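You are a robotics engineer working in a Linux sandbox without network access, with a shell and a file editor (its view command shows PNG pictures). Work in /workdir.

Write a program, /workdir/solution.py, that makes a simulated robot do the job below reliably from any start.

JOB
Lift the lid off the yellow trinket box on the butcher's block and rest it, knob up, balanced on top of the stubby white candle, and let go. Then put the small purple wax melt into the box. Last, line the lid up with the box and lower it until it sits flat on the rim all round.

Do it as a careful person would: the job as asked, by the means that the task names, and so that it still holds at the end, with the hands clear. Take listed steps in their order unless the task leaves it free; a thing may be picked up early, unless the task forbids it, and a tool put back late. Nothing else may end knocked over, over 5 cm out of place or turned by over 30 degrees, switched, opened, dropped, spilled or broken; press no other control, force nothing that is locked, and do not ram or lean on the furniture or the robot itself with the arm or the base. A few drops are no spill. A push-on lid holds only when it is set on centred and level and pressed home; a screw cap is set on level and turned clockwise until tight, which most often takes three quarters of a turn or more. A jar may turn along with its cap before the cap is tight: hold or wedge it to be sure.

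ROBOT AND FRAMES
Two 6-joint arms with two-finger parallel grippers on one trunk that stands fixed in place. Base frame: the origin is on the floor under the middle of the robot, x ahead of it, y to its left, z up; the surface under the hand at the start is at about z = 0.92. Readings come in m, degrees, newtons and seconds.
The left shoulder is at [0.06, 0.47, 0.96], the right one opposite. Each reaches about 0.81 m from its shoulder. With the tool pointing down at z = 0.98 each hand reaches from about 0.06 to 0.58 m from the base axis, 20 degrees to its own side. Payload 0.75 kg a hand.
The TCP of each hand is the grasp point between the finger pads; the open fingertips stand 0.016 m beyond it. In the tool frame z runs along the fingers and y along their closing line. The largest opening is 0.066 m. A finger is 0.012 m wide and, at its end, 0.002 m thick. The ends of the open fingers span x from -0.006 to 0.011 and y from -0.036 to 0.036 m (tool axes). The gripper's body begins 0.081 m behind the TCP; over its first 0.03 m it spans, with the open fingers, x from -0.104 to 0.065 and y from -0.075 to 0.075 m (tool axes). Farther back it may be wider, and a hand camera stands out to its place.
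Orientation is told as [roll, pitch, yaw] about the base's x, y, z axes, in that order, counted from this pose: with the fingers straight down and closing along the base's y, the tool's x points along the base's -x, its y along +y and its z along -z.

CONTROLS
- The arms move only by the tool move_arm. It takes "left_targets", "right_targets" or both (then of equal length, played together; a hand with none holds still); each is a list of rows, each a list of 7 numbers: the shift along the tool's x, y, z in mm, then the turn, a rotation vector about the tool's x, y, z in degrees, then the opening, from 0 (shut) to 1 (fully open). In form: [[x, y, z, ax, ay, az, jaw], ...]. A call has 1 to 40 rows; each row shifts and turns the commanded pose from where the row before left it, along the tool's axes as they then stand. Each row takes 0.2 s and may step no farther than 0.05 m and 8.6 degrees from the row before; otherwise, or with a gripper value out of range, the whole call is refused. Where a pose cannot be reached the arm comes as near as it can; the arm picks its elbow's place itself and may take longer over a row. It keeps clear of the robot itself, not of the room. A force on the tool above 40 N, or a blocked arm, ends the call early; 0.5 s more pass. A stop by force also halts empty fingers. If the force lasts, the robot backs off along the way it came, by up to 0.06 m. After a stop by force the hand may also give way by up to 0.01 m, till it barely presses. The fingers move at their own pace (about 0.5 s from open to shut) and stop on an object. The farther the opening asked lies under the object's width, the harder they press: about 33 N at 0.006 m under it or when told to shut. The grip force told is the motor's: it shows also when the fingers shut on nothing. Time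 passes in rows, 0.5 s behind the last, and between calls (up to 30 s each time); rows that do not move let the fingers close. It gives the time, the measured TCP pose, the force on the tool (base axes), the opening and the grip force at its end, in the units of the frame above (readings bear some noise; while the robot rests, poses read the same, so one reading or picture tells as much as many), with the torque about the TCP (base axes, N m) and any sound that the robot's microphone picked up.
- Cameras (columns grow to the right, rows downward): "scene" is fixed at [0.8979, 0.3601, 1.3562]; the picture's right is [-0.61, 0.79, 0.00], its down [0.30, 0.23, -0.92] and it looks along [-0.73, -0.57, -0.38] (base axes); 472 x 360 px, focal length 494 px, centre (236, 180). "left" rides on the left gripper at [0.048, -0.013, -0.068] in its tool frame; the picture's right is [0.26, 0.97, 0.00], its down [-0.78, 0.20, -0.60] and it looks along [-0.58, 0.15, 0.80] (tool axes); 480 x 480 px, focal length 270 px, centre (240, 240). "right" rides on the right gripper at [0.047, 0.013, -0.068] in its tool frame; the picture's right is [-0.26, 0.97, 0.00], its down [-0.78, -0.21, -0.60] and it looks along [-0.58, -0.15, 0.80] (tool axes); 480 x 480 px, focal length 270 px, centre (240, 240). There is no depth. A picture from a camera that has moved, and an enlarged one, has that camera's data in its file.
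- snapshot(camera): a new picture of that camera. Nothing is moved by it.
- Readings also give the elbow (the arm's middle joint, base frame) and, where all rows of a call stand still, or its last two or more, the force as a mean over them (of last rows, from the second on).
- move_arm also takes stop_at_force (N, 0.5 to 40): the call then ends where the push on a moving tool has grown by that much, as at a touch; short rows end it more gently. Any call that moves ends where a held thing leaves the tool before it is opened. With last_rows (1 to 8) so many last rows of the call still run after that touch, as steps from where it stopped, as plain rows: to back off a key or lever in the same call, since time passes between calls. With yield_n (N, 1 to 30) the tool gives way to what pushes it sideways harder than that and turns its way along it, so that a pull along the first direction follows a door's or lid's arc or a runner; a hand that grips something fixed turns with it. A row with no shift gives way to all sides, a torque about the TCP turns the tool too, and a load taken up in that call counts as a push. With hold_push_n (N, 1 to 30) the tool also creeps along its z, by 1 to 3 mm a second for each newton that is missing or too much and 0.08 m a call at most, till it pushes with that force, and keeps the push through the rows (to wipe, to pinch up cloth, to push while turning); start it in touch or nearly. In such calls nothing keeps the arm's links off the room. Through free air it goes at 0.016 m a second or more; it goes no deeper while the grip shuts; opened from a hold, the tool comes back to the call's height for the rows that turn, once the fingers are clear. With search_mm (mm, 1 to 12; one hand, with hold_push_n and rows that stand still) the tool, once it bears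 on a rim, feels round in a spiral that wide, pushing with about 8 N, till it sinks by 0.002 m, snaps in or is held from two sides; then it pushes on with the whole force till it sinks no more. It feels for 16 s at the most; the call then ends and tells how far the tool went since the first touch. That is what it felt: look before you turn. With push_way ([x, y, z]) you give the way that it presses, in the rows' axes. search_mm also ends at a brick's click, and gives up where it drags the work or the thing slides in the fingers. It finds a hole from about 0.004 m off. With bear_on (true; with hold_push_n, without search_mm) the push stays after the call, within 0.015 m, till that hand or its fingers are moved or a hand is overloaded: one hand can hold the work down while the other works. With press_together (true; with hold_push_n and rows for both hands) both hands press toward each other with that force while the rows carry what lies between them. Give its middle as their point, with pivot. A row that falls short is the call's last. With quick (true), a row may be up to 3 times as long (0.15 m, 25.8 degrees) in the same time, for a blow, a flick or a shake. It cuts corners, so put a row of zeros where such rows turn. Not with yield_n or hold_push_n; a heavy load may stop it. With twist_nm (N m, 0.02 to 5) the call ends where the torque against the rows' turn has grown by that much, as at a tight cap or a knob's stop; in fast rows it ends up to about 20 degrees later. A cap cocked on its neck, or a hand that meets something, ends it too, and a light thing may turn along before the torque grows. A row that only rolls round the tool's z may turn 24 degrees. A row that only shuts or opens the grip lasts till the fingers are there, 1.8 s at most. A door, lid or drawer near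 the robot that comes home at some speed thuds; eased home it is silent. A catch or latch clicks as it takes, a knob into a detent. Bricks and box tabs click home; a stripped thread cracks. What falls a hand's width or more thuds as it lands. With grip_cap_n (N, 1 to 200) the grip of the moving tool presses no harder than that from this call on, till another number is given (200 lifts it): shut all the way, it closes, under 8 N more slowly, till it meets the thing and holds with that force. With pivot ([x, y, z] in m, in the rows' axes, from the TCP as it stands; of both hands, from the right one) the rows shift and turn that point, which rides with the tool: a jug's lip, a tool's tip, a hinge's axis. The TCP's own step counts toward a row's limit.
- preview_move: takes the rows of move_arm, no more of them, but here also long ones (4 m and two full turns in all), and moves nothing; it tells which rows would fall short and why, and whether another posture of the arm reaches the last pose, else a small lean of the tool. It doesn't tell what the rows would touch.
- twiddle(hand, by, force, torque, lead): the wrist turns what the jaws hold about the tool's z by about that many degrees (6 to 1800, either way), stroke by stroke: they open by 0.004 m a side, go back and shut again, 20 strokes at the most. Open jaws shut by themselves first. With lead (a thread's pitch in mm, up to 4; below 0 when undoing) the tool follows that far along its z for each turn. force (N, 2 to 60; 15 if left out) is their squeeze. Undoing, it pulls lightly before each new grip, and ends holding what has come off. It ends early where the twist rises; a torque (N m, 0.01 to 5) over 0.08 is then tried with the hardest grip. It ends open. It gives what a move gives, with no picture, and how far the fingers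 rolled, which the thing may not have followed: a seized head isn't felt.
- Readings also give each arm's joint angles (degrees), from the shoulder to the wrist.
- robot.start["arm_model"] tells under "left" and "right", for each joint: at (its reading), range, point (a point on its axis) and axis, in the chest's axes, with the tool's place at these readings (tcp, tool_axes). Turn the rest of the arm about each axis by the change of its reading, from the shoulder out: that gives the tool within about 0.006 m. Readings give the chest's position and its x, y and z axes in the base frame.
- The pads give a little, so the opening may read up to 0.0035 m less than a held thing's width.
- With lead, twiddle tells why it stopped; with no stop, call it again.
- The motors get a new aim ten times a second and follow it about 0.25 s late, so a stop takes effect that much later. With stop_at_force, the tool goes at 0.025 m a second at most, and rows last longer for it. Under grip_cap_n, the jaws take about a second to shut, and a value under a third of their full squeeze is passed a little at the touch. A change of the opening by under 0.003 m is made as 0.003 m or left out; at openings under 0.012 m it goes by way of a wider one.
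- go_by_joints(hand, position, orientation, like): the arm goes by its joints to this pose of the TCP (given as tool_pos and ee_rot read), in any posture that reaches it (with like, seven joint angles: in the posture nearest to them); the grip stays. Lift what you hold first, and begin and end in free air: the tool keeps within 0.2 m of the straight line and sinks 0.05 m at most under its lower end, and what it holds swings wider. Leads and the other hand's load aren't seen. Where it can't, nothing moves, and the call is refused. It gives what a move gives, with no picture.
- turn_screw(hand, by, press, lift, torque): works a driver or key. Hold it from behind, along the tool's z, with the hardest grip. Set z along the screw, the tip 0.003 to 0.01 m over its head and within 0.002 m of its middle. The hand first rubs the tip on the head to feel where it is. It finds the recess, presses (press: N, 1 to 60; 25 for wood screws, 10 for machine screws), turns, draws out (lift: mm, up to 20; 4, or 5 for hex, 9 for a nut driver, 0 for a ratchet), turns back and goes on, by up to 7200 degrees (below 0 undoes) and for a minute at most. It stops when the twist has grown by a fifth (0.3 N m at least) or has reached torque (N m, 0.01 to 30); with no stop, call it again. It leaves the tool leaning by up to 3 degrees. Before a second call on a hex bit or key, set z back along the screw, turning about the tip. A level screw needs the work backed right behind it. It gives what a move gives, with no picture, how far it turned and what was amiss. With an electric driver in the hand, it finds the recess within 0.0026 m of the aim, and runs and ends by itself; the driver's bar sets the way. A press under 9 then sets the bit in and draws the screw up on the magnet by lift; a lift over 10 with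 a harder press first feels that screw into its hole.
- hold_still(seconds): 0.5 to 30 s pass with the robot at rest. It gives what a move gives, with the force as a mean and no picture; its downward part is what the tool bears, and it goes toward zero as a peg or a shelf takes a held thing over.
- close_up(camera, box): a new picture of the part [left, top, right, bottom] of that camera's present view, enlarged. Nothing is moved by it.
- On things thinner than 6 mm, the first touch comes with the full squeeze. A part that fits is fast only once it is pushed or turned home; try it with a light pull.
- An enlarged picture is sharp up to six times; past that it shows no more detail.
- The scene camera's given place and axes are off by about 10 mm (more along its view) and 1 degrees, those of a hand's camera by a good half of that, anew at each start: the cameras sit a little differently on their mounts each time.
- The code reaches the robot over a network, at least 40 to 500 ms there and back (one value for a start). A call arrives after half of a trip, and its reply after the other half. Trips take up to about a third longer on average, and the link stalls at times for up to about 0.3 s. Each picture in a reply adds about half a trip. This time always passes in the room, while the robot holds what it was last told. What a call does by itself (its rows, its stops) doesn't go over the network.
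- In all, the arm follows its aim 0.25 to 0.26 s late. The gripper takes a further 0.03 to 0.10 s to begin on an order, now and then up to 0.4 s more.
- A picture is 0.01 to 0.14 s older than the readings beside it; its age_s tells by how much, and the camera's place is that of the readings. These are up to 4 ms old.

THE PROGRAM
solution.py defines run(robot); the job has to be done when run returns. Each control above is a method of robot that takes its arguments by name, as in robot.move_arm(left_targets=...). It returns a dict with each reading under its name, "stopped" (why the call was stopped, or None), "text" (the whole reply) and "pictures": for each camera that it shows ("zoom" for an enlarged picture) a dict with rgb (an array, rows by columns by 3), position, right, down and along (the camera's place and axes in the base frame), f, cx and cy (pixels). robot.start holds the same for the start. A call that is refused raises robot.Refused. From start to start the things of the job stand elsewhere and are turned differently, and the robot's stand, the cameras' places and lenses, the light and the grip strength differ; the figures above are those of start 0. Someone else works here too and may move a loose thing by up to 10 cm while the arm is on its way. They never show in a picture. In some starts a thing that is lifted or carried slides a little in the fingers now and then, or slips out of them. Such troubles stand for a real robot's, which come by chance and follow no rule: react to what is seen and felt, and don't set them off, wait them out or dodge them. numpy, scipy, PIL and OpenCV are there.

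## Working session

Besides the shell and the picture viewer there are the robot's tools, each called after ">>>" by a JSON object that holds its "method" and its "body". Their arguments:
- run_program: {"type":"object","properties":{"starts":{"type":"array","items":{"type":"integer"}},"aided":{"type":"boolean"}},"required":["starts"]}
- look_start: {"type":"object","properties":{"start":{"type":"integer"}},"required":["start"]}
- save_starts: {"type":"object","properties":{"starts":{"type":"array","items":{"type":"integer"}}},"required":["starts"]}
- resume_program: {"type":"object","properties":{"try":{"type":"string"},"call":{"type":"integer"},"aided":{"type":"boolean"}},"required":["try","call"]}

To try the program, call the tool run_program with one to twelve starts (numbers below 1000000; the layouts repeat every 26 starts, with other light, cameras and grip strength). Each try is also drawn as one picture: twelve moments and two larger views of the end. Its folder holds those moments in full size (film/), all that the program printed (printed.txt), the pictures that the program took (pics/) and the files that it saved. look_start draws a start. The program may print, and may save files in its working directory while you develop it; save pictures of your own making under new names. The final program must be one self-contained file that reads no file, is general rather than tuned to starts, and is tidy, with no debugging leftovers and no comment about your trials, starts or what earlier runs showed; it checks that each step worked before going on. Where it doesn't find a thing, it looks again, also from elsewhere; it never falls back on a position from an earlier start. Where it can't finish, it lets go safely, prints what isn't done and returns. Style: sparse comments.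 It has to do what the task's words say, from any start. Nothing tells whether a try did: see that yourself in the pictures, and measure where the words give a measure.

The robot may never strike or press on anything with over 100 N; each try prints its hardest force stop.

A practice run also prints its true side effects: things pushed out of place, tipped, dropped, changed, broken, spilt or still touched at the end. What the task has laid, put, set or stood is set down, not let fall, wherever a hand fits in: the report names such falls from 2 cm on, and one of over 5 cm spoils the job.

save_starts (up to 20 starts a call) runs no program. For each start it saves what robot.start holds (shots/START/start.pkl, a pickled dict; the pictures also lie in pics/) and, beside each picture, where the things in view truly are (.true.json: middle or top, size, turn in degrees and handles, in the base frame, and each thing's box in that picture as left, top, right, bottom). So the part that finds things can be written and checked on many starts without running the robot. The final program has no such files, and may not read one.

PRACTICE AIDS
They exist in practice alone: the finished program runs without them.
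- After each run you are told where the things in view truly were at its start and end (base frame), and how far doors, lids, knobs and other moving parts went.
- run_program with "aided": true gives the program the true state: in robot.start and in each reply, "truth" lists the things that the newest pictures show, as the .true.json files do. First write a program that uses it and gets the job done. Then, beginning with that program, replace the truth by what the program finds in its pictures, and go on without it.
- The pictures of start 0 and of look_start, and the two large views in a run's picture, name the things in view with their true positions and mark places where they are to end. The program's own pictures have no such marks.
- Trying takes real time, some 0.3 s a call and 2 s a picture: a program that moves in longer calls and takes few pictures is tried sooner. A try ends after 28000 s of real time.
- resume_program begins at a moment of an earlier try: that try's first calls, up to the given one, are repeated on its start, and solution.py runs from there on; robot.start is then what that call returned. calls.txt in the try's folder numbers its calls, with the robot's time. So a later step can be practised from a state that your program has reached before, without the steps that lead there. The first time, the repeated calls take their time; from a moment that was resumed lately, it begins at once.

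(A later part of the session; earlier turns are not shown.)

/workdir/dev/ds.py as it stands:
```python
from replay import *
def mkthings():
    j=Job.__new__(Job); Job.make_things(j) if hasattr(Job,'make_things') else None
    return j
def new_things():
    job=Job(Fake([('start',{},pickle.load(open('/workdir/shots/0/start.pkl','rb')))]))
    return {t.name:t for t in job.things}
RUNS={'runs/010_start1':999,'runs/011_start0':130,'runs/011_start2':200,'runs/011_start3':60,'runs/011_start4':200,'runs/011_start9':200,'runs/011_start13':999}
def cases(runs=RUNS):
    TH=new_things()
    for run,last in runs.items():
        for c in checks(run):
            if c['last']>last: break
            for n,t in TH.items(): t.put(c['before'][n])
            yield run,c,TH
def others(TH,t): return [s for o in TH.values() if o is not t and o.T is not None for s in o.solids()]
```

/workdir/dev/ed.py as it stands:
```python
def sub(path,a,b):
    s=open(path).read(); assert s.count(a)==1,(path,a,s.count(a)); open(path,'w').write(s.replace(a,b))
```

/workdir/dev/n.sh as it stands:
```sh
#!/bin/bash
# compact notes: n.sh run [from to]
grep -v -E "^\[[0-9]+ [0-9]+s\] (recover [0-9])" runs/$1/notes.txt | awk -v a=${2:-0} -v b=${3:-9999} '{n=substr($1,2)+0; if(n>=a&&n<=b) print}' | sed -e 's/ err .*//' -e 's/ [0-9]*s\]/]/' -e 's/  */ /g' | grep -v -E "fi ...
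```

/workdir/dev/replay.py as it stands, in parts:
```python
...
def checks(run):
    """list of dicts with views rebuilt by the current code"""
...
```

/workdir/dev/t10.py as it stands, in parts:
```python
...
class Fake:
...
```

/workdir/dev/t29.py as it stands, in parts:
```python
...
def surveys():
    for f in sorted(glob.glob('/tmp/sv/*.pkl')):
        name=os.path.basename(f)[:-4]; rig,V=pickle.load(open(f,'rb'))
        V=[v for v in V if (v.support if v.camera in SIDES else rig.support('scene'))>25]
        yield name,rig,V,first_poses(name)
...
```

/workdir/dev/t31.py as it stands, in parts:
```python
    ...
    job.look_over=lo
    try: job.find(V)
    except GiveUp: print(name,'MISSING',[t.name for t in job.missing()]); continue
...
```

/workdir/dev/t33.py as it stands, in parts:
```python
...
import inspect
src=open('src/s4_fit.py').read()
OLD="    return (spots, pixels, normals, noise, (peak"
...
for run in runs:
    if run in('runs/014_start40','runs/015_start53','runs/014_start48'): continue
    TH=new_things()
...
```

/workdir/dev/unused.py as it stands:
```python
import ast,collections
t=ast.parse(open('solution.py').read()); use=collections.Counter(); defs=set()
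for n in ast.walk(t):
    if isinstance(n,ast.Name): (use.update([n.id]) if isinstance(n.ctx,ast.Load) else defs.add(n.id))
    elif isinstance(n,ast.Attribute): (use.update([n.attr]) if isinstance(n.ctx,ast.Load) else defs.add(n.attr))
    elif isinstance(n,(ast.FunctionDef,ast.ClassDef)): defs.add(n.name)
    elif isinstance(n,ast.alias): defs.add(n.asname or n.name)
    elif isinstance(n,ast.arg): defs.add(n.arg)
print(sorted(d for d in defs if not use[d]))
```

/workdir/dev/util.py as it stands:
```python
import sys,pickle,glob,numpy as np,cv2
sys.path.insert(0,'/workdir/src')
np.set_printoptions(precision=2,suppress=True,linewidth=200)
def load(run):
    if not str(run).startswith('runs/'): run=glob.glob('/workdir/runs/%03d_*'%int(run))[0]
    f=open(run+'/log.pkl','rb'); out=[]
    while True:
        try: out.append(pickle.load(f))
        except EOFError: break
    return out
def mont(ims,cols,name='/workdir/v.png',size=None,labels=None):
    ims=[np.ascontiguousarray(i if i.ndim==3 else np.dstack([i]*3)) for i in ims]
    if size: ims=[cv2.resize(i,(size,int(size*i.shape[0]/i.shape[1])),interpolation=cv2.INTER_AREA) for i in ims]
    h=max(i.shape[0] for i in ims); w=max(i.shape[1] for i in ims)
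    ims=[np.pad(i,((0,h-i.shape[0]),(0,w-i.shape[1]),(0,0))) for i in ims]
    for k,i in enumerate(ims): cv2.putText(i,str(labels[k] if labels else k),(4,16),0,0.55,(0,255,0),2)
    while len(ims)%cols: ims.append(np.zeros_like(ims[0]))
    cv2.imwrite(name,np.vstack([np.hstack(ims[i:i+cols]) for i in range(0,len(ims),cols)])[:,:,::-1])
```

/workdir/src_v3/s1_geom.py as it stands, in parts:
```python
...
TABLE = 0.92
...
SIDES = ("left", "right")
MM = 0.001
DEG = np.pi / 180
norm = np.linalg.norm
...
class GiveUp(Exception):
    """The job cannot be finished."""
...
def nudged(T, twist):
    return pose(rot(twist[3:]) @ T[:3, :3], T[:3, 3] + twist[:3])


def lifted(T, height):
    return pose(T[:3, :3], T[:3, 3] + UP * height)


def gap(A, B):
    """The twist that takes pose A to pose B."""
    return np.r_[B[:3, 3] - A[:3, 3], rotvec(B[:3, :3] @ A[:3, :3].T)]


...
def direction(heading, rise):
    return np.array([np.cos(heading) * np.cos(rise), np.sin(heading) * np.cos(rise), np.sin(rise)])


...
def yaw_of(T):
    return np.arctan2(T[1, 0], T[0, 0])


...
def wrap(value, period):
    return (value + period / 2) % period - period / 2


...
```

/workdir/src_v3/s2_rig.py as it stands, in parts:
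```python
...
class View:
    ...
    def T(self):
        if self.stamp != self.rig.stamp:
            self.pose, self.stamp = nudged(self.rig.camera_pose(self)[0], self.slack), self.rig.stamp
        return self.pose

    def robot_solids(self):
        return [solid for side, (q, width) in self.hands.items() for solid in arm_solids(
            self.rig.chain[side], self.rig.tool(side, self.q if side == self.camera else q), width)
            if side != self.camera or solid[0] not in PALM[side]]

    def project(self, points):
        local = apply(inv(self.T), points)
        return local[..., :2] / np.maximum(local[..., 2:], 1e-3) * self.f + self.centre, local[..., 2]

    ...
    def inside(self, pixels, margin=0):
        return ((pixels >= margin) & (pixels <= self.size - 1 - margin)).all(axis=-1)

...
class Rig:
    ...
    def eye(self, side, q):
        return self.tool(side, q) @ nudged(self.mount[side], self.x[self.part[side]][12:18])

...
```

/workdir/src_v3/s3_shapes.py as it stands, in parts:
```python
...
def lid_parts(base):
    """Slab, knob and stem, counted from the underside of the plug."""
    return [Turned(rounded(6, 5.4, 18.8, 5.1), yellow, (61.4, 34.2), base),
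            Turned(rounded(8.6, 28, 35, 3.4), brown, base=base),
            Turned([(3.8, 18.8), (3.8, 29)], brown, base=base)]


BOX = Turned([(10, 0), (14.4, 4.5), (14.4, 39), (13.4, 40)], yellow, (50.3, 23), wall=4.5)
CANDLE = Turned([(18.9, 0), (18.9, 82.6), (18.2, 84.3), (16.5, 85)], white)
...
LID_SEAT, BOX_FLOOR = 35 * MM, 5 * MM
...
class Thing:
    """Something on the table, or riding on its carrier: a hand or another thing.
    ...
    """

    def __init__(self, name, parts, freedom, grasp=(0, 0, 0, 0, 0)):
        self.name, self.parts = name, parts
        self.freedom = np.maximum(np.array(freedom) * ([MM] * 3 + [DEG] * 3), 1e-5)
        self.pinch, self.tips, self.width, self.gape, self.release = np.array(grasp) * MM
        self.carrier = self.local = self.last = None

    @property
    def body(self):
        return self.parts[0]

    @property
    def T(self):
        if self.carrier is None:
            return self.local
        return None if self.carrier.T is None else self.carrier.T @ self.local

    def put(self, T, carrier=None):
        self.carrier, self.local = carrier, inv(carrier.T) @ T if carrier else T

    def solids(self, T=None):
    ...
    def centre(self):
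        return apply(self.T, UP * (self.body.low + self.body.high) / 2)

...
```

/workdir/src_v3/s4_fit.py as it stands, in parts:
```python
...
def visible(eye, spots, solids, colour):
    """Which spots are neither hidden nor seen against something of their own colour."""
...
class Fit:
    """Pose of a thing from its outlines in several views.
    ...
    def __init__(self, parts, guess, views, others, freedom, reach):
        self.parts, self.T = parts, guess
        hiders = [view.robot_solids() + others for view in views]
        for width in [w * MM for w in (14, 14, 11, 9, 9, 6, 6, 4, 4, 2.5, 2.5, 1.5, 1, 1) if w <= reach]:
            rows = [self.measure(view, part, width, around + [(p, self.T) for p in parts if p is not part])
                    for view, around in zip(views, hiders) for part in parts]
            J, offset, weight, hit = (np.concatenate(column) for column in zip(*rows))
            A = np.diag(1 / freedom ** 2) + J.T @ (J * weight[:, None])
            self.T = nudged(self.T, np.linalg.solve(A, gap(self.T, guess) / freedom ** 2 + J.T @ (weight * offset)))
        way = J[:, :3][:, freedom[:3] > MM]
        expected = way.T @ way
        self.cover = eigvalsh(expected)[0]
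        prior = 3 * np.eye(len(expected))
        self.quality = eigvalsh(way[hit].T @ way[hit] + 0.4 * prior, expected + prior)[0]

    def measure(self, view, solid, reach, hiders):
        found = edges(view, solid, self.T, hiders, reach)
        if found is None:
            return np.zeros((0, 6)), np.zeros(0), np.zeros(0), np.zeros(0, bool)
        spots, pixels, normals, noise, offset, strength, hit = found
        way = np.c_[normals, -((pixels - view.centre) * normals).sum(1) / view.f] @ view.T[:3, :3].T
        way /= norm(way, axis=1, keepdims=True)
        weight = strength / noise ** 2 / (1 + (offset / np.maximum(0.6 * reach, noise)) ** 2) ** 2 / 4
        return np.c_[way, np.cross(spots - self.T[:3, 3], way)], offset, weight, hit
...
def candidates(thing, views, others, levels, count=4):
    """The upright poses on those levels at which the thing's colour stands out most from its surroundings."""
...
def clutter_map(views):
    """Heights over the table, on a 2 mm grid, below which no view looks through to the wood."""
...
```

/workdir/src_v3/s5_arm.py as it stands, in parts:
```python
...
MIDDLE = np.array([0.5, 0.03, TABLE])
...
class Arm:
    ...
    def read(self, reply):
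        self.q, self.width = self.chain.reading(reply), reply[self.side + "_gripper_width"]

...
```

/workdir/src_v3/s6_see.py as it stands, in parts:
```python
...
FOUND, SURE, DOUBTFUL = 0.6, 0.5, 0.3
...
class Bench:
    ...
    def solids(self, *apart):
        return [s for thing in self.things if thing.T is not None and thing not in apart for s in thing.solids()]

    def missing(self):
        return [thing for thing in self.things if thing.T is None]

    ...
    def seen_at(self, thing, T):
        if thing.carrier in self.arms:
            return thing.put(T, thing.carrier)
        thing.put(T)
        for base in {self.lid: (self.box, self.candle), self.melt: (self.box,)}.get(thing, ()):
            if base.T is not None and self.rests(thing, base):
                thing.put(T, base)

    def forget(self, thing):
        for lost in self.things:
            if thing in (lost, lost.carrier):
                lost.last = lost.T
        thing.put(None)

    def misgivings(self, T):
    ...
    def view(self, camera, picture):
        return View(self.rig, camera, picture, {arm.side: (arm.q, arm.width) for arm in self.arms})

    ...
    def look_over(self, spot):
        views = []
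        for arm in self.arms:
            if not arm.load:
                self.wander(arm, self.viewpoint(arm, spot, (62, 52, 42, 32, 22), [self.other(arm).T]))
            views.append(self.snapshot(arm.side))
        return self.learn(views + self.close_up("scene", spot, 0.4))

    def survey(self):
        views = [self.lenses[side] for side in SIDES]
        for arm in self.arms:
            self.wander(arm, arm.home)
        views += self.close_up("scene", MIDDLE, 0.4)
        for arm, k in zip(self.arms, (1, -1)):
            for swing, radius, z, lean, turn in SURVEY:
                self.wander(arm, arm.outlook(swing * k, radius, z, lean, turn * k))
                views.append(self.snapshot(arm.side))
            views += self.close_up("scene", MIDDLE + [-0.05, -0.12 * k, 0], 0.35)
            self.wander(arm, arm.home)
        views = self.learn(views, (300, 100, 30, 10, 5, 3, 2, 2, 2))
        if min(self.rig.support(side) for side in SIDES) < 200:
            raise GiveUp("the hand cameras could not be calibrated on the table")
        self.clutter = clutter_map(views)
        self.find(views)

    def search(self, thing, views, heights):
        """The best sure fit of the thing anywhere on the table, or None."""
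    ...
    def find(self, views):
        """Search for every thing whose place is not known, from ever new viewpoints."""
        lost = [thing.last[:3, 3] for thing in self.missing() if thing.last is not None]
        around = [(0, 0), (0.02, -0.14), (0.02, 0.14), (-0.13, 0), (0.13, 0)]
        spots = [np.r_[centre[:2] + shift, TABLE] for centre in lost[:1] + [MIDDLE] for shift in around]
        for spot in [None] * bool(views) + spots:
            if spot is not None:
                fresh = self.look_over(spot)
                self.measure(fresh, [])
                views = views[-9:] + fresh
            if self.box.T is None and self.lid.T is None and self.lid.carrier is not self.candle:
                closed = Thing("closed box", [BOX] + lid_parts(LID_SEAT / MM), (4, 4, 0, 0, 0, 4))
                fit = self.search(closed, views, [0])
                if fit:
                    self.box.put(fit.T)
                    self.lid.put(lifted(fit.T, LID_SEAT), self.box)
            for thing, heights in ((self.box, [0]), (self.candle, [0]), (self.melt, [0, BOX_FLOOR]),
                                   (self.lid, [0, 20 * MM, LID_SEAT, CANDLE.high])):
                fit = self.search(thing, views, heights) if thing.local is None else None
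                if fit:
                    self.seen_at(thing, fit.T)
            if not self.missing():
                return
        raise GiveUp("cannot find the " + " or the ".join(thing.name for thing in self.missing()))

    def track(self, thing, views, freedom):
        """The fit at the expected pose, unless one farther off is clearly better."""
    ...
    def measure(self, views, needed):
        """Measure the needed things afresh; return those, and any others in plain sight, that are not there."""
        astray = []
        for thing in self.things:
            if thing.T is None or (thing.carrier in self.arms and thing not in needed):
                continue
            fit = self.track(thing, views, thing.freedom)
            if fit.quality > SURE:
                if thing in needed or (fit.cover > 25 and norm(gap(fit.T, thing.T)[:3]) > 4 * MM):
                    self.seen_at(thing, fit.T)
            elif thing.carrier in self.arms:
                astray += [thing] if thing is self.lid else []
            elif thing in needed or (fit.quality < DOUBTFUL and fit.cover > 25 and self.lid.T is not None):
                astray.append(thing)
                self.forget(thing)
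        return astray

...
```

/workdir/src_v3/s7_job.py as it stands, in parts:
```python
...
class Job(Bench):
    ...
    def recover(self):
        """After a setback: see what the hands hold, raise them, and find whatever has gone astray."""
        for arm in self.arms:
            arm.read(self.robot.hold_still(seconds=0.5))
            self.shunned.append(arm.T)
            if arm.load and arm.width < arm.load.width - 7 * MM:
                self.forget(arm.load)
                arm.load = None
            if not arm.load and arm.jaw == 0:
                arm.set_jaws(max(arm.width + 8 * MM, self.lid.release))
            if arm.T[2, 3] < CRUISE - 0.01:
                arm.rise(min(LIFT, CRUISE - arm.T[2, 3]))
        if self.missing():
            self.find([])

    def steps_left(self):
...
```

View /workdir/v.png

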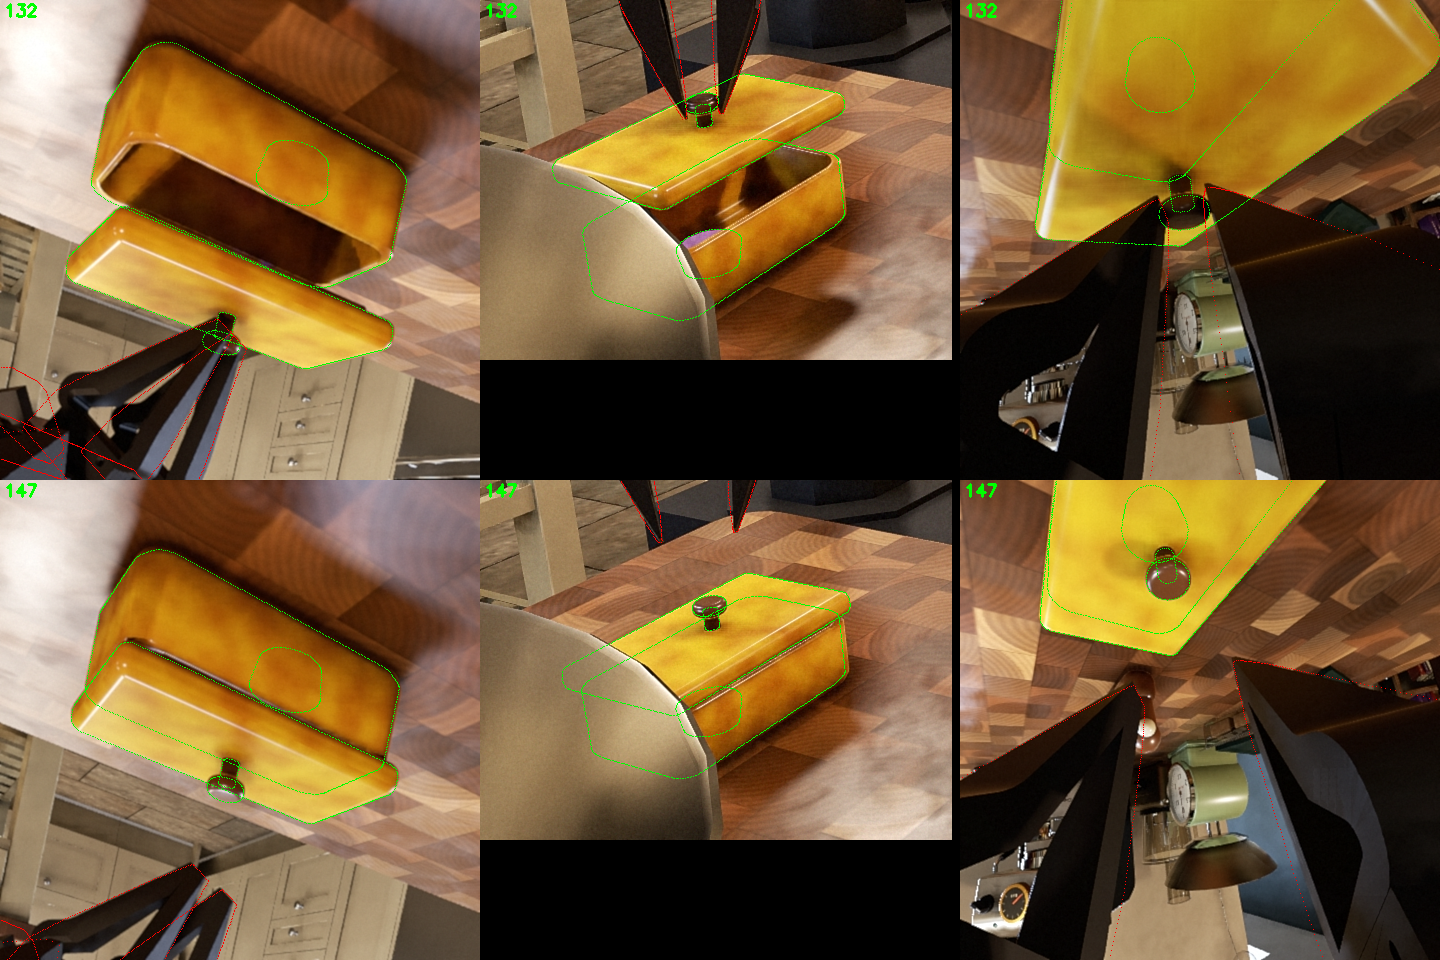

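```bash
cd /workdir && python - <<'E'
import sys; sys.path.insert(0,'dev')
from ed import sub
sub('src/s4_fit.py','''        way = J[:, :3][:, freedom[:3] > MM]
        expected = way.T @ way
        self.cover = eigvalsh(expected)[0]
        prior = 3 * np.eye(len(expected))
        self.quality = eigvalsh(way[hit].T @ way[hit] + 0.4 * prior, expected + prior)[0]
''','''        way = J[:, :3][:, freedom[:3] > MM]
        self.quality, self.cover = self.grade(way, hit)
        # Clutter may stand between the scene camera and the thing.
        near = np.repeat([view.camera in SIDES for view in views for _ in parts], [len(row[1]) for row in rows])
        quality, cover = self.grade(way[near], hit[near])
        if cover > 15:
            self.quality = max(self.quality, quality)
        self.dbg = way, hit, near

    @staticmethod
    def grade(way, hit):
        expected, prior = way.T @ way, 3 * np.eye(way.shape[1])
        return eigvalsh(way[hit].T @ way[hit] + 0.4 * prior, expected + prior)[0], eigvalsh(expected)[0]
''')
E
cat > dev/t34.py <<'E'
from ds import *
runs=sorted(glob.glob('runs/01[56]_*')+glob.glob('runs/020_*'))[int(sys.argv[1])::2]; rng=np.random.default_rng(0); out=[]
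for run in runs:
    if run in('runs/015_start53',): continue
    TH=new_things()
    for c in checks(run):
        if len(c['views'])<2 or not c['needed']: continue
        for n,t in TH.items(): t.put(c['after'][n])
        if any(t.T is None for t in TH.values()): continue
        for n,t in TH.items():
            oth=others(TH,t); row=[]
            for d in (0,.06):
                f=Fit(t.parts,nudged(t.T,np.r_[direction(rng.uniform(0,7),0)*d,0,0,0]),c['views'],oth,t.freedom,1.5)
                row.append((f.quality,f.cover)+f.dbg)
            out.append((run,c['last'],n,n in c['needed'],c['needed'],c['load'],row))
pickle.dump(out,open('/tmp/t34_%s.pkl'%sys.argv[1],'wb'))
E
(timeout 570 python dev/t34.py 0 & timeout 570 python dev/t34.py 1; wait); cat > dev/t35.py <<'E'
import pickle,numpy as np
np.set_printoptions(precision=2,suppress=True,linewidth=200)
O=sum((pickle.load(open('/tmp/t34_%d.pkl'%k,'rb')) for k in (0,1)),[])
for n in sorted({o[2] for o in O}):
    X=np.array([[r[0] for r in o[-1]] for o in O if o[2]==n and o[3]]); print(n,'needed',len(X),np.percentile(X[:,0],[0,2,10,50]),np.percentile(X[:,1],[50,90,98,100]))
rules={'old':lambda q,c,w,h,n:q<.3 and c>25,'c10':lambda q,c,w,h,n:q<.3 and c>10,'c5':lambda q,c,w,h,n:q<.3 and c>5,
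 'n30':lambda q,c,w,h,n:len(h)>30 and h.mean()<.3 and q<.4,'n15':lambda q,c,w,h,n:len(h)>15 and h.mean()<.3 and q<.4,
 'hand15':lambda q,c,w,h,n:n.sum()>15 and h[n].mean()<.3 and q<.4}
for n in sorted({o[2] for o in O}):
    for sel,lab in((lambda o:True,'all'),(lambda o:o[4]==['wax melt'],'meltpick')):
        B=[o for o in O if o[2]==n and not o[3] and sel(o)]
        if B: print(n,lab,len(B),' '.join('%s %d/%.2f'%(k,sum(r(*o[-1][0]) for o in B),np.mean([r(*o[-1][1]) for o in B])) for k,r in rules.items()))
E
python dev/t35.py
```

```text
box needed 208 [0.47 0.84 0.93 0.96] [0.11 0.18 0.23 0.33]
candle needed 103 [0.71 0.77 0.87 0.94] [0.06 0.11 0.15 0.24]
lid needed 277 [0.69 0.79 0.86 0.95] [0.11 0.16 0.22 0.27]
wax melt needed 142 [0.51 0.74 0.82 0.93] [0.07 0.14 0.21 0.4 ]
box all 211 old 0/0.33 c10 0/0.63 c5 0/0.73 n30 0/0.74 n15 0/0.79 hand15 0/0.70
box meltpick 39 old 0/0.33 c10 0/0.54 c5 0/0.69 n30 0/0.79 n15 0/0.85 hand15 0/0.74
candle all 316 old 0/0.22 c10 0/0.39 c5 0/0.53 n30 0/0.71 n15 0/0.74 hand15 0/0.54
candle meltpick 39 old 0/0.08 c10 0/0.15 c5 0/0.15 n30 0/0.28 n15 0/0.31 hand15 0/0.28
lid all 142 old 0/0.03 c10 0/0.13 c5 0/0.20 n30 0/0.28 n15 0/0.32 hand15 0/0.17
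lid meltpick 39 old 0/0.05 c10 0/0.10 c5 0/0.13 n30 0/0.13 n15 0/0.13 hand15 0/0.05
wax melt all 277 old 0/0.08 c10 0/0.16 c5 0/0.21 n30 0/0.43 n15 1/0.47 hand15 1/0.35
```

```bash
cd /workdir && cat > dev/t36.py <<'E'
from ba import *
O=sum((pickle.load(open('/tmp/t34_%d.pkl'%k,'rb')) for k in (0,1)),[])
R=[]
for o in O:
    if not o[3]: continue
    R.append([Fit.grade(w,h)+Fit.grade(w[n],h[n]) for q,c,w,h,n in o[-1]])
    if R[-1][0][0]<.68: print(o[:3],o[5],np.array(R[-1][0]))
R=np.array(R)
for c in (5,8,10,15):
    Q=np.maximum(R[...,0],np.where(R[...,3]>c,R[...,2],0)); print(c,np.sort(Q[:,0])[:6],np.sort(Q[:,1])[-6:])
print('hand cover pct',np.percentile(R[:,0,3],[1,5,10,25,50]))
E
python dev/t36.py
```

```text
('runs/016_start65', 109, 'wax melt') wax melt [ 0.54 23.48  0.53 19.43]
('runs/020_start104', 132, 'box') lid [ 0.61 64.78  0.83 30.27]
('runs/020_start104', 140, 'box') lid [ 0.59 60.75  0.83 30.33]
('runs/020_start104', 147, 'box') None [ 0.47 41.18  0.89 13.78]
('runs/016_start72', 97, 'wax melt') wax melt [ 0.51 10.63  0.57  4.44]
5 [0.51 0.54 0.69 0.71 0.72 0.72] [0.27 0.28 0.32 0.32 0.33 0.4 ]
8 [0.51 0.54 0.69 0.71 0.72 0.72] [0.27 0.27 0.28 0.32 0.33 0.4 ]
10 [0.51 0.54 0.69 0.71 0.72 0.72] [0.27 0.27 0.28 0.32 0.33 0.4 ]
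15 [0.47 0.51 0.54 0.69 0.71 0.72] [0.27 0.27 0.28 0.32 0.33 0.4 ]
hand cover pct [ 1.73  6.13  8.51 15.93 27.5 ]
```

```bash
cd /workdir && python - <<'E'
import sys; sys.path.insert(0,'dev')
from ed import sub
sub('src/s4_fit.py','''        if cover > 15:
            self.quality = max(self.quality, quality)
        self.dbg = way, hit, near
''','''        if cover > 8:
            self.quality = max(self.quality, quality)
        self.absent = len(hit) > 30 and hit.mean() < 0.3 and self.quality < 0.4
''')
sub('src/s6_see.py','''        for lost in self.things:
            if thing in (lost, lost.carrier):
                lost.last = lost.T
        thing.put(None)
''','''        if self.lid.carrier is thing:
            self.lid.put(self.lid.T)
        thing.last = thing.T
        thing.put(None)
''')
sub('src/s6_see.py','''            if spot is not None:
                fresh = self.look_over(spot)
                self.measure(fresh, [])
                views = views[-9:] + fresh
            if self.box.T is None and self.lid.T is None and self.lid.carrier is not self.candle:
''','''            fresh = [] if spot is None else self.look_over(spot)
            views = views[-16:] + fresh
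            if self.box.T is None and self.lid.T is None:
''')
sub('src/s6_see.py','''                    self.seen_at(thing, fit.T)
            if not self.missing():
                return
''','''                    self.seen_at(thing, fit.T)
            if fresh:
                self.measure(fresh, [])
            if not self.missing():
                return self.seen_at(self.lid, self.lid.T)
''')
sub('src/s6_see.py','''            elif thing in needed or (fit.quality < DOUBTFUL and fit.cover > 25 and self.lid.T is not None):
''','''            elif thing in needed or (fit.absent and self.lid.T is not None and not thing.found_again):
''')
sub('src/s3_shapes.py','''    def put(self, T, carrier=None):''','''    @property
    def found_again(self):
        """Whether it has been missed at this very place and turned out to be there after all."""
        return self.last is not None and norm(gap(self.last, self.T)[:3]) < 5 * MM

    def put(self, T, carrier=None):''')
E
sed -n '/    def find/,/    def track/p' src/s6_see.py
```

```text
    def find(self, views):
        """Search for every thing whose place is not known, from ever new viewpoints."""
        lost = [thing.last[:3, 3] for thing in self.missing() if thing.last is not None]
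        around = [(0, 0), (0.02, -0.14), (0.02, 0.14), (-0.13, 0), (0.13, 0)]
        spots = [np.r_[centre[:2] + shift, TABLE] for centre in lost[:1] + [MIDDLE] for shift in around]
        for spot in [None] * bool(views) + spots:
            fresh = [] if spot is None else self.look_over(spot)
            views = views[-16:] + fresh
            if self.box.T is None and self.lid.T is None:
                closed = Thing("closed box", [BOX] + lid_parts(LID_SEAT / MM), (4, 4, 0, 0, 0, 4))
                fit = self.search(closed, views, [0])
                if fit:
                    self.box.put(fit.T)
                    self.lid.put(lifted(fit.T, LID_SEAT), self.box)
            for thing, heights in ((self.box, [0]), (self.candle, [0]), (self.melt, [0, BOX_FLOOR]),
                                   (self.lid, [0, 20 * MM, LID_SEAT, CANDLE.high])):
                fit = self.search(thing, views, heights) if thing.local is None else None
                if fit:
                    self.seen_at(thing, fit.T)
            if fresh:
                self.measure(fresh, [])
            if not self.missing():
                return self.seen_at(self.lid, self.lid.T)
        raise GiveUp("cannot find the " + " or the ".join(thing.name for thing in self.missing()))

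    def track(self, thing, views, freedom):
```

```bash
cd /workdir && python - <<'E'
import sys,re; sys.path.insert(0,'dev')
from ed import sub
s=open('src/s6_see.py').read()
a=s.index('    def find(self, views):'); b=s.index('    def track(')
s=s[:a]+'''    def seek(self, views):
        """Search these views for every thing whose place is not known."""
        if self.box.T is None and self.lid.T is None:
            fit = self.search(Thing("closed box", [BOX] + lid_parts(LID_SEAT / MM), (4, 4, 0, 0, 0, 4)), views, [0])
            if fit:
                self.box.put(fit.T)
                self.lid.put(lifted(fit.T, LID_SEAT), self.box)
        for thing, heights in ((self.box, [0]), (self.candle, [0]), (self.melt, [0, BOX_FLOOR]),
                               (self.lid, [0, 20 * MM, LID_SEAT, CANDLE.high])):
            fit = self.search(thing, views, heights) if thing.local is None else None
            if fit:
                self.seen_at(thing, fit.T)

    def find(self, views):
        """Look from ever new viewpoints until every thing's place is known."""
        lost = [thing.last[:3, 3] for thing in self.missing() if thing.last is not None]
        around = [(0, 0), (0.02, -0.14), (0.02, 0.14), (-0.13, 0), (0.13, 0)]
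        spots = [np.r_[centre[:2] + shift, TABLE] for centre in lost[:1] + [MIDDLE] for shift in around]
        while self.missing() or not views:
            if not spots:
                raise GiveUp("cannot find the " + " or the ".join(t.name for t in self.missing() or self.things))
            fresh = self.look_over(spots.pop(0))
            if fresh:
                views = views[-9:] + fresh
                self.seek(views)
                self.measure(fresh, [])
        self.seen_at(self.lid, self.lid.T)

'''+s[b:]
open('src/s6_see.py','w').write(s)
sub('src/s6_see.py','''        self.clutter = clutter_map(views)
        self.find(views)''','''        self.clutter = clutter_map(views)
        self.seek(views)
        self.find(views)''')
sub('src/s7_job.py','''        if self.missing():
            self.find([])
''','''        self.find([])
''')
E
sed -i 's/try: job.find(V)/try: job.seek(V); job.find(V)/' dev/t31.py
./mk.sh; python dev/unused.py; awk 'length>120{print FILENAME": "FNR": "length}' src/s[0-9]_*.py; (python dev/t31.py 0 & python dev/t31.py 1; wait) > /tmp/o.txt; grep -c . /tmp/o.txt; grep MISS /tmp/o.txt; for k in b c l w; do echo $k $(grep -c "$k NONE" /tmp/o.txt); done; grep -o -E "[bclw] [0-9.]+/[0-9.]+" /tmp/o.txt | awk -F/ '$2>2.5'; ./mk.sh src/wrap.py
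```

```text
['_', 'run']
52
b 11
c 1
l 22
w 5
```

>>> {"method": "run_program", "body": {"starts": [105,106,107,108,109,110,111,112,113,114,115,116]}}

```text
start 105: the program ran to its end; ended at 229 s after 144 calls; force stops 0; side effects: none; picture: runs/021_start105/film.png
truly, at the start (base frame, m): trinket box lid middle [0.49, -0.07, 0.972], turned 0.0 degrees; stubby candle middle [0.53, 0.193, 0.962], turned -141.0 degrees; lavender wax melt middle [0.352, -0.189, 0.927], turned 159.0 degrees; yellow trinket box middle [0.49, -0.07, 0.94], turned 0.0 degrees
truly, at the end (base frame, m): trinket box lid middle [0.489, -0.071, 0.972], turned 0.0 degrees; stubby candle middle [0.53, 0.193, 0.963], turned -141.0 degrees; yellow trinket box middle [0.49, -0.07, 0.94], turned 0.0 degrees
truly, parts that move: left block drawer slides from 0 (shut) to 343 (open) mm: 0 at the start, 0 to 0 on the way, 0 at the end; scale cradle slides from -3 (shut) to 18 (open) mm: 0 at the start, 0 to 0 on the way, 0 at the end
Done.

start 106: the program ran to its end; ended at 279 s after 158 calls; force stops 0; side effects: none; picture: runs/021_start106/film.png
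truly, at the start (base frame, m): trinket box lid middle [0.49, 0.03, 0.972], turned 0.0 degrees; stubby candle middle [0.584, 0.136, 0.962], turned -115.0 degrees; lavender wax melt middle [0.368, 0.019, 0.927], turned 64.0 degrees; yellow trinket box middle [0.49, 0.03, 0.94], turned 0.0 degrees
truly, at the end (base frame, m): trinket box lid middle [0.49, 0.028, 0.972], turned 0.0 degrees; stubby candle middle [0.584, 0.136, 0.963], turned -115.0 degrees; yellow trinket box middle [0.489, 0.03, 0.94], turned 0.0 degrees
truly, parts that move: left block drawer slides from 0 (shut) to 343 (open) mm: 0 at the start, 0 to 0 on the way, 0 at the end; espresso mode dial turns from 0 (shut) to 120 (open) degrees: 0 at the start, 0 to 0 on the way, 0 at the end; group lock lever turns from 0 (shut) to 80 (open) degrees: 0.3 at the start, 0.3 to 0.3 on the way, 0.3 at the end
Setback: not seen where it was expected: wax melt.
Done.

start 107: the program ran to its end; ended at 202 s after 139 calls; force stops 0; side effects: none; picture: runs/021_start107/film.png
truly, at the start (base frame, m): trinket box lid middle [0.54, -0.12, 0.972], turned 0.0 degrees; stubby candle middle [0.442, -0.006, 0.962], turned -165.0 degrees; lavender wax melt middle [0.323, -0.099, 0.927], turned 28.0 degrees; yellow trinket box middle [0.54, -0.12, 0.94], turned 0.0 degrees
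truly, at the end (base frame, m): trinket box lid middle [0.542, -0.12, 0.972], turned 0.0 degrees; stubby candle middle [0.442, -0.006, 0.963], turned -165.0 degrees; yellow trinket box middle [0.54, -0.12, 0.94], turned 0.0 degrees
Done.

start 108: the program ran to its end; ended at 206 s after 139 calls; force stops 0; side effects: none; picture: runs/021_start108/film.png
truly, at the start (base frame, m): trinket box lid middle [0.54, 0.08, 0.972], turned 0.0 degrees; stubby candle middle [0.527, 0.328, 0.962], turned -25.0 degrees; lavender wax melt middle [0.349, -0.011, 0.927], turned 6.0 degrees; yellow trinket box middle [0.54, 0.08, 0.94], turned 0.0 degrees
truly, at the end (base frame, m): trinket box lid middle [0.54, 0.08, 0.972], turned 0.0 degrees; stubby candle middle [0.527, 0.328, 0.963], turned -26.0 degrees; yellow trinket box middle [0.539, 0.08, 0.94], turned 0.0 degrees
truly, parts that move: left block drawer slides from 0 (shut) to 343 (open) mm: 0 at the start, 0 to 0 on the way, 0 at the end
Done.

start 109: the program ran to its end; ended at 231 s after 152 calls; force stops 0; side effects: none; picture: runs/021_start109/film.png
truly, at the start (base frame, m): trinket box lid middle [0.54, 0.13, 0.972], turned 0.0 degrees; stubby candle middle [0.578, 0.224, 0.962], turned 97.0 degrees; lavender wax melt middle [0.352, -0.047, 0.927], turned 72.0 degrees; yellow trinket box middle [0.54, 0.13, 0.94], turned 0.0 degrees
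truly, at the end (base frame, m): trinket box lid middle [0.539, 0.13, 0.972], turned 0.0 degrees; stubby candle middle [0.578, 0.224, 0.963], turned 97.0 degrees; yellow trinket box middle [0.539, 0.13, 0.94], turned 0.0 degrees
truly, parts that move: left block drawer slides from 0 (shut) to 343 (open) mm: 0 at the start, 0 to 0 on the way, 0 at the end
Setback: not seen where it was expected: wax melt.
Done.

start 110: the program ran to its end; ended at 287 s after 162 calls; force stops 0; side effects: none; picture: runs/021_start110/film.png
truly, at the start (base frame, m): trinket box lid middle [0.54, 0.08, 0.972], turned 0.0 degrees; stubby candle middle [0.611, 0.251, 0.962], turned -118.0 degrees; lavender wax melt middle [0.421, 0.041, 0.927], turned 73.0 degrees; yellow trinket box middle [0.54, 0.08, 0.94], turned 0.0 degrees
truly, at the end (base frame, m): trinket box lid middle [0.539, 0.08, 0.972], turned 0.0 degrees; stubby candle middle [0.611, 0.251, 0.963], turned -118.0 degrees; yellow trinket box middle [0.54, 0.08, 0.94], turned 0.0 degrees
truly, parts that move: left block drawer slides from 0 (shut) to 343 (open) mm: 0 at the start, 0 to 0 on the way, 0 at the end; scale cradle slides from -3 (shut) to 18 (open) mm: 0 at the start, 0 to 0 on the way, 0 at the end
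Setback: not seen where it was expected: wax melt.
Done.

start 111: the program ran to its end; ended at 244 s after 153 calls; force stops 0; side effects: none; picture: runs/021_start111/film.png
truly, at the start (base frame, m): trinket box lid middle [0.49, 0.03, 0.972], turned 0.0 degrees; stubby candle middle [0.475, 0.232, 0.962], turned -46.0 degrees; lavender wax melt middle [0.359, -0.137, 0.927], turned -115.0 degrees; yellow trinket box middle [0.49, 0.03, 0.94], turned 0.0 degrees
truly, at the end (base frame, m): trinket box lid middle [0.49, 0.028, 0.972], turned 0.0 degrees; stubby candle middle [0.475, 0.232, 0.963], turned -46.0 degrees; yellow trinket box middle [0.488, 0.029, 0.94], turned 0.0 degrees
truly, parts that move: left block drawer slides from 0 (shut) to 343 (open) mm: 0 at the start, 0 to 0 on the way, 0 at the end
Setback: not seen where it was expected: box.
Done.

start 112: the program ran to its end; ended at 256 s after 155 calls; force stops 0; side effects: none; picture: runs/021_start112/film.png
truly, at the start (base frame, m): trinket box lid middle [0.49, 0.03, 0.972], turned 0.0 degrees; stubby candle middle [0.497, 0.243, 0.962], turned 56.0 degrees; lavender wax melt middle [0.481, -0.147, 0.927], turned 81.0 degrees; yellow trinket box middle [0.49, 0.03, 0.94], turned 0.0 degrees
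truly, at the end (base frame, m): trinket box lid middle [0.488, 0.03, 0.972], turned 0.0 degrees; stubby candle middle [0.497, 0.243, 0.963], turned 56.0 degrees; yellow trinket box middle [0.488, 0.031, 0.94], turned 0.0 degrees
truly, parts that move: left block drawer slides from 0 (shut) to 343 (open) mm: 0 at the start, 0 to 0 on the way, 0 at the end
Setback: not seen where it was expected: wax melt.
Done.

start 113: the program ran to its end; ended at 227 s after 139 calls; force stops 0; side effects: none; picture: runs/021_start113/film.png
truly, at the start (base frame, m): trinket box lid middle [0.54, 0.08, 0.972], turned 0.0 degrees; stubby candle middle [0.597, 0.277, 0.962], turned -108.0 degrees; lavender wax melt middle [0.36, -0.059, 0.927], turned 78.0 degrees; yellow trinket box middle [0.54, 0.08, 0.94], turned 0.0 degrees
truly, at the end (base frame, m): trinket box lid middle [0.54, 0.08, 0.972], turned 0.0 degrees; stubby candle middle [0.597, 0.277, 0.963], turned -108.0 degrees; yellow trinket box middle [0.54, 0.08, 0.94], turned 0.0 degrees
truly, parts that move: left block drawer slides from 0 (shut) to 343 (open) mm: 0 at the start, 0 to 0 on the way, 0 at the end; scale cradle slides from -3 (shut) to 18 (open) mm: 0 at the start, 0 to 0 on the way, 0 at the end
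Done.

start 114: the program ran to its end; ended at 262 s after 135 calls; force stops 0; side effects: none; picture: runs/021_start114/film.png
truly, at the start (base frame, m): trinket box lid middle [0.49, -0.07, 0.972], turned 0.0 degrees; stubby candle middle [0.528, 0.208, 0.962], turned -126.0 degrees; lavender wax melt middle [0.347, -0.205, 0.927], turned -38.0 degrees; yellow trinket box middle [0.49, -0.07, 0.94], turned 0.0 degrees
truly, at the end (base frame, m): trinket box lid middle [0.49, -0.07, 0.972], turned 0.0 degrees; stubby candle middle [0.528, 0.208, 0.963], turned -126.0 degrees; yellow trinket box middle [0.49, -0.07, 0.94], turned 0.0 degrees
truly, parts that move: scale needle turns from -80 (shut) to 420 (open) degrees: 0 at the start, 0 to 0 on the way, 0 at the end
Done.

start 115: the program ran to its end; ended at 210 s after 142 calls; force stops 0; side effects: none; picture: runs/021_start115/film.png
truly, at the start (base frame, m): trinket box lid middle [0.49, 0.03, 0.972], turned 0.0 degrees; stubby candle middle [0.457, 0.284, 0.962], turned -1.0 degrees; lavender wax melt middle [0.496, -0.093, 0.927], turned -64.0 degrees; yellow trinket box middle [0.49, 0.03, 0.94], turned 0.0 degrees
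truly, at the end (base frame, m): trinket box lid middle [0.488, 0.03, 0.972], turned 0.0 degrees; stubby candle middle [0.457, 0.284, 0.963], turned -1.0 degrees; yellow trinket box middle [0.488, 0.031, 0.94], turned 0.0 degrees
truly, parts that move: left block drawer slides from 0 (shut) to 343 (open) mm: 0 at the start, 0 to 0 on the way, 0 at the end
Done.

start 116: the program ran to its end; ended at 206 s after 140 calls; force stops 0; side effects: none; picture: runs/021_start116/film.png
truly, at the start (base frame, m): trinket box lid middle [0.49, 0.13, 0.972], turned 0.0 degrees; stubby candle middle [0.601, 0.269, 0.962], turned 106.0 degrees; lavender wax melt middle [0.278, -0.044, 0.927], turned 22.0 degrees; yellow trinket box middle [0.49, 0.13, 0.94], turned 0.0 degrees; dog figurine middle [0.684, 0.19, 0.966], turned 0.0 degrees
truly, at the end (base frame, m): trinket box lid middle [0.49, 0.129, 0.972], turned 0.0 degrees; stubby candle middle [0.601, 0.269, 0.963], turned 106.0 degrees; yellow trinket box middle [0.49, 0.13, 0.94], turned 0.0 degrees
truly, parts that move: left block drawer slides from 0 (shut) to 343 (open) mm: 0 at the start, 0 to 0 on the way, 0 at the end; espresso mode dial turns from 0 (shut) to 120 (open) degrees: 0 at the start, 0 to 0 on the way, 0 at the end; scale cradle slides from -3 (shut) to 18 (open) mm: 0 at the start, 0 to 0 on the way, 0 at the end; group lock lever turns from 0 (shut) to 80 (open) degrees: 0.3 at the start, 0.3 to 0.3 on the way, 0.3 at the end
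Done.
```

```bash
cd /workdir && dev/n.sh 021_start111 | grep -B6 -A8 "raised" | cut -c1-140; cat > dev/sum.py <<'E'
# compact margins per run
from util import *
import re
for run in sorted(glob.glob('runs/%s_*'%sys.argv[1]),key=lambda r:int(r.split('start')[1])):
    t=open(run+'/notes.txt').read(); L=load(run)
    F=max(np.linalg.norm(r[s+'_contact_force']) for n,k,r in L if 'left_contact_force' in r for s in('left','right'))
    res=re.findall(r'RESULT (.*)',t); c=re.search(r'lid on candle \((\S+) (\S+)',t); b=re.findall(r'lid on box \((\S+) (\S+) (\S+)\) yaw (\S+) tilt ([\d.]+)',t)
    q=[(float(m[1]),m[0]) for m in re.findall(r'fit (\S+ ?\S*?) +q (\S+) cov +(\d+) n[23]',t) if int(m[2])>20 and float(m[1])>.3]
    print(run[9:],'F%.0f'%F,'moves',len(res),'set',t.count('place raised')+t.count('pick raised'),'candle',c and (c[1],c[2]),'box',b and ' '.join(b[-1]),'minq',min(q),'cpu',max(float(x) for x in re.findall(r'choose (\S+)s',t)))
E
python dev/sum.py 021
```

```text
[42] fit lid q 0.66 cov 8 n1 (489.1 29.8 955.0) yaw -0.1 tilt 0.1 d (-0.6 0.2 -0.1) (-0.1 -0.1 -0.1)
[44] set_jaws 0.0s left to 0: 16.7 at (487.0 31.7 995.0)
[45] pick 1.5s width 16.7
[52] fit box q 0.15 cov 5 n3 (489.8 29.5 920.0) yaw -0.3 tilt 0.0 d (0.0 0.2 0.0) (-0.0 -0.0 -0.1)
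[52] fit candle q 0.98 cov 110 n3 (475.1 231.3 920.0) yaw -0.0 tilt 0.0 d (0.0 -0.0 0.0) (0.0 0.0 0.0)
[52] fit lid* q 0.95 cov 44 n3 (472.8 227.6 1028.0) yaw 14.3 tilt 9.6 d (-1.8 -4.6 -2.1) (-8.7 3.5 0.2)
[52] place raised Setback('not seen where it was expected: box')
[58] search 0.2s box q 0.98 cov 72 (490.0 29.5 920.0) yaw -0.2 tilt 0.0
[58] fit box q 0.98 cov 72 n3 (490.0 29.5 920.0) yaw -0.2 tilt 0.0 d (0.0 -0.0 0.0) (0.0 0.0 -0.0)
[58] fit candle q 0.89 cov 13 n3 (474.4 232.1 920.0) yaw -0.0 tilt 0.0 d (-0.7 0.7 0.0) (0.0 0.0 0.0)
[58] choose 7.9s lid left c20.5 L40 h-0>-30 to (475.1 231.3 1005.0) yaw -15.2 tilt 0.0
[64] fit box q 0.83 cov 7 n3 (489.8 29.9 920.0) yaw -1.5 tilt 0.0 d (-0.2 0.4 -0.0) (0.0 -0.0 -1.3)
[64] fit candle q 0.97 cov 70 n3 (475.1 231.5 920.0) yaw 0.0 tilt 0.0 d (-0.0 0.2 0.0) (0.0 0.0 0.0)
[64] fit lid* q 0.97 cov 64 n3 (473.5 231.3 1030.9) yaw -14.8 tilt 0.2 d (-0.5 -0.4 -0.1) (-0.0 0.3 0.1)
[67] lower 0.0s off (-0.1 0.4 0.4)(0.1 -0.0 -0.2)
start105 F32 moves 3 set 0 candle ('-0.3', '-0.3') box -0.8 -0.3 35.1 -0.1 0.1 minq (0.94, 'box ') cpu 6.6
start106 F31 moves 3 set 1 candle ('-0.2', '-1.2') box 0.5 -1.5 35.2 -0.4 0.1 minq (0.82, 'wax melt') cpu 8.8
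start107 F25 moves 3 set 0 candle ('0.1', '1.7') box 1.4 0.3 35.2 0.1 0.2 minq (0.82, 'box ') cpu 6.4
start108 F29 moves 3 set 0 candle ('0.5', '-1.5') box 0.6 0.3 35.2 -0.2 0.1 minq (0.77, 'box ') cpu 8.9
start109 F28 moves 3 set 1 candle ('0.1', '-0.6') box -0.5 -0.1 35.1 -0.1 0.4 minq (0.86, 'box ') cpu 16.5
start110 F29 moves 3 set 1 candle ('0.2', '-0.7') box -1.0 0.4 34.9 0.4 0.3 minq (0.84, 'box ') cpu 6.7
start111 F27 moves 3 set 1 candle ('1.4', '2.0') box 1.3 -0.6 35.1 -0.4 0.1 minq (0.76, 'wax melt') cpu 8.9
start112 F27 moves 3 set 1 candle ('0.3', '0.2') box 0.0 0.1 35.0 -0.3 0.4 minq (0.76, 'wax melt') cpu 8.8
start113 F26 moves 3 set 0 candle ('-1.7', '0.3') box 0.5 -0.3 35.0 0.0 0.3 minq (0.76, 'wax melt*') cpu 10.2
start114 F32 moves 3 set 0 candle ('1.4', '0.6') box -0.2 0.2 35.1 -0.1 0.3 minq (0.9, 'box ') cpu 5.8
start115 F29 moves 3 set 0 candle ('0.2', '-0.1') box 0.1 -0.8 35.1 0.3 0.3 minq (0.84, 'lid* ') cpu 5.7
start116 F24 moves 3 set 0 candle ('0.5', '-0.5') box -0.2 -1.1 35.0 0.0 0.3 minq (0.6, 'candle ') cpu 9.3
```

```bash
cd /workdir && python - <<'E'
import sys; sys.path.insert(0,'dev')
from ed import sub
sub('src/s6_see.py','''        for thing in self.things:
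            if thing.T is None or (thing.carrier''','''        for thing in sorted(self.things, key=lambda thing: thing.carrier not in self.arms):
            if thing.T is None or (thing.carrier''')
E
cat > dev/t37.py <<'E'
from t29 import *
st=pickle.load(open('/workdir/shots/0/start.pkl','rb')); rng=np.random.default_rng(1)
for k,(name,rig,V,P) in enumerate(surveys()):
    if k%4: continue
    job=Job(Fake([('start',{},st)])); job.seek(V); t=job.lid
    c=t.centre; see=[v for v in V if v.inside(v.project(c)[0],10) and visible(v.T[:3,3],c[None],v.robot_solids(),white)[0]]
    sub=[see[i] for i in rng.permutation(len(see))[:3]]
    fr=np.r_[[.03]*3,[25*DEG]*3]; oth=job.solids(t); line=name+' true %.2f'%Fit(t.parts,t.T,sub,oth,fr,14).quality
    for g in candidates(t,sub,oth,TABLE+np.array([0,.02,.035,.085])):
        d=gap(t.T,g); line+=' | %3.0f %3.0f %3.0f %3.0f q%.2f'%(*(d[:3]/MM),wrap(yaw_of(g)-yaw_of(t.T),np.pi)/DEG,Fit(t.parts,g,sub,oth,fr,14).quality)
    print(line)
E
python dev/t37.py
```

```text
012_start0 true 0.97 |   2  -0  -0  -0 q0.97 | -366 144 -35 -10 q0.40 | -330 168  -0  80 q0.40 | -358 172  50 -10 q0.40
013_start11 true 0.98 | 291 222  50  40 q0.43 |   3   2  -0  -0 q0.98 | -253 -114 -35 -30 q0.40 | -325 -114 -35 -30 q0.40
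013_start17 true 0.97 | 294 288  50  40 q0.14 | 278 276  50  70 q0.16 | 258 264  50  40 q0.21 | 330 312  50  30 q0.24
013_start3 true 0.79 |  -3 -13  -0   0 q0.79 |   9 -73 -35 -80 q0.34 |  17 -25 -15 -80 q0.33 |  25   7  -0 -80 q0.22
014_start40 true 0.89 | -39  33 -35 -80 q0.24 | -339 -191  50  10 q0.40 | -267 -187  50  70 q0.40 | -383 -139 -35 -10 q0.40
014_start44 true 0.96 |   5   3  -0  -0 q0.96 | -47 -121  50  90 q0.19 | -323 -89 -35  10 q0.40 | -331 223  -0 -40 q0.40
014_start48 true 0.77 | -321 -89 -15  90 q0.40 | -325 407 -35  60 q0.40 | -325 -185 -35  80 q0.40 | 335 223  50  10 q0.40
015_start40 true 0.96 |   6   9  -0   0 q0.96 | 302 189  50  70 q0.20 | -14   9 -15 -80 q0.52 | -362 -447 -35 -30 q0.40
015_start54 true 0.94 | 298 231  50  40 q0.43 |   6   7  -0  -0 q0.94 | 330 259  50  40 q0.27 | -326  63  50 -80 q0.40
015_start58 true 0.94 | -371 -462 -35 -89 q0.40 | -371 -86  50 -89 q0.40 | -347 -42  50 -29 q0.40 | -371  34  50 -49 q0.40
016_start53 true 0.97 | -238 -291  -0 -10 q0.40 | -310 -211 -15  30 q0.40 | -286 -215 -15  40 q0.40 | -214 -287 -15 -10 q0.40
016_start65 true 0.97 | 339 210  50  50 q0.40 | 351 186  50 -40 q0.40 | 319 182  50  60 q0.40 | 343 170  50 -20 q0.40
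016_start69 true 0.91 | 331 160  50 -20 q0.43 | -269 -252 -35 -40 q0.40 | -289 -252 -35 -30 q0.40 | -233 -340 -15 -80 q0.40
```

```bash
cd /workdir && cat > dev/t38.py <<'E'
from ds import *
fr=np.r_[[.03]*3,[25*DEG]*3]; R=[]
for run in sorted(glob.glob('runs/01[678]_*')+glob.glob('runs/02[01]_*')):
    if 'search' not in ''.join(l for l in open(run+'/notes.txt') if int(l[1:].split()[0])>40): continue
    TH=new_things()
    for c in checks(run):
        if c['needed'] or len(c['views'])<3: continue
        P=c['before']
        if P['box'] is None or P['lid'] is None or norm(gap(P['box'],P['lid'])[:2])<.05: continue
        oth=[(BOX,P['box'])]+([(CANDLE,P['candle'])] if P['candle'] is not None else [])
        F=[Fit(TH['lid'].parts,lifted(P['box'],z),c['views'],oth,fr,14) for z in (0,.02,.035,.085)]
        print(run[9:],' '.join('%.2f/%3.0f'%(f.quality,f.cover) for f in F))
E
python dev/t38.py
```

```text
start53 0.26/ 33 0.21/ 45 0.22/ 46 0.16/ 87
start63 0.10/ 45 0.12/ 30 0.22/ 32 0.23/ 72
start65 0.18/ 60 0.08/ 48 0.09/ 48 0.21/ 67
start67 0.11/ 34 0.17/ 30 0.16/ 31 0.16/ 47
start74 0.15/ 32 0.14/ 42 0.10/ 41 0.31/ 45
start75 0.26/ 57 0.12/ 51 0.19/ 47 0.19/ 50
start79 0.32/ 49 0.26/ 49 0.25/ 51 0.20/ 99
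start79 0.16/ 51 0.13/ 35 0.15/ 37 0.16/ 36
start82 0.18/ 13 0.15/ 34 0.23/ 37 0.14/ 48
start83 0.36/ 28 0.19/ 44 0.17/ 48 0.31/ 57
start87 0.10/ 39 0.18/ 38 0.18/ 38 0.27/ 72
start87 0.14/ 44 0.32/ 51 0.28/ 51 0.30/ 85
start104 0.32/ 25 0.26/ 34 0.23/ 34 0.14/ 34
start94 0.11/ 44 0.20/ 44 0.29/ 35 0.31/ 64
start99 0.10/ 30 0.20/ 53 0.17/ 54 0.20/ 70
start106 0.19/ 41 0.17/ 56 0.16/ 57 0.28/ 75
start109 0.25/  4 0.23/  2 0.18/  6 0.28/  6
start110 0.32/ 43 0.17/ 43 0.12/ 38 0.22/ 74
start112 0.28/ 27 0.23/ 32 0.26/ 28 0.24/ 27
```

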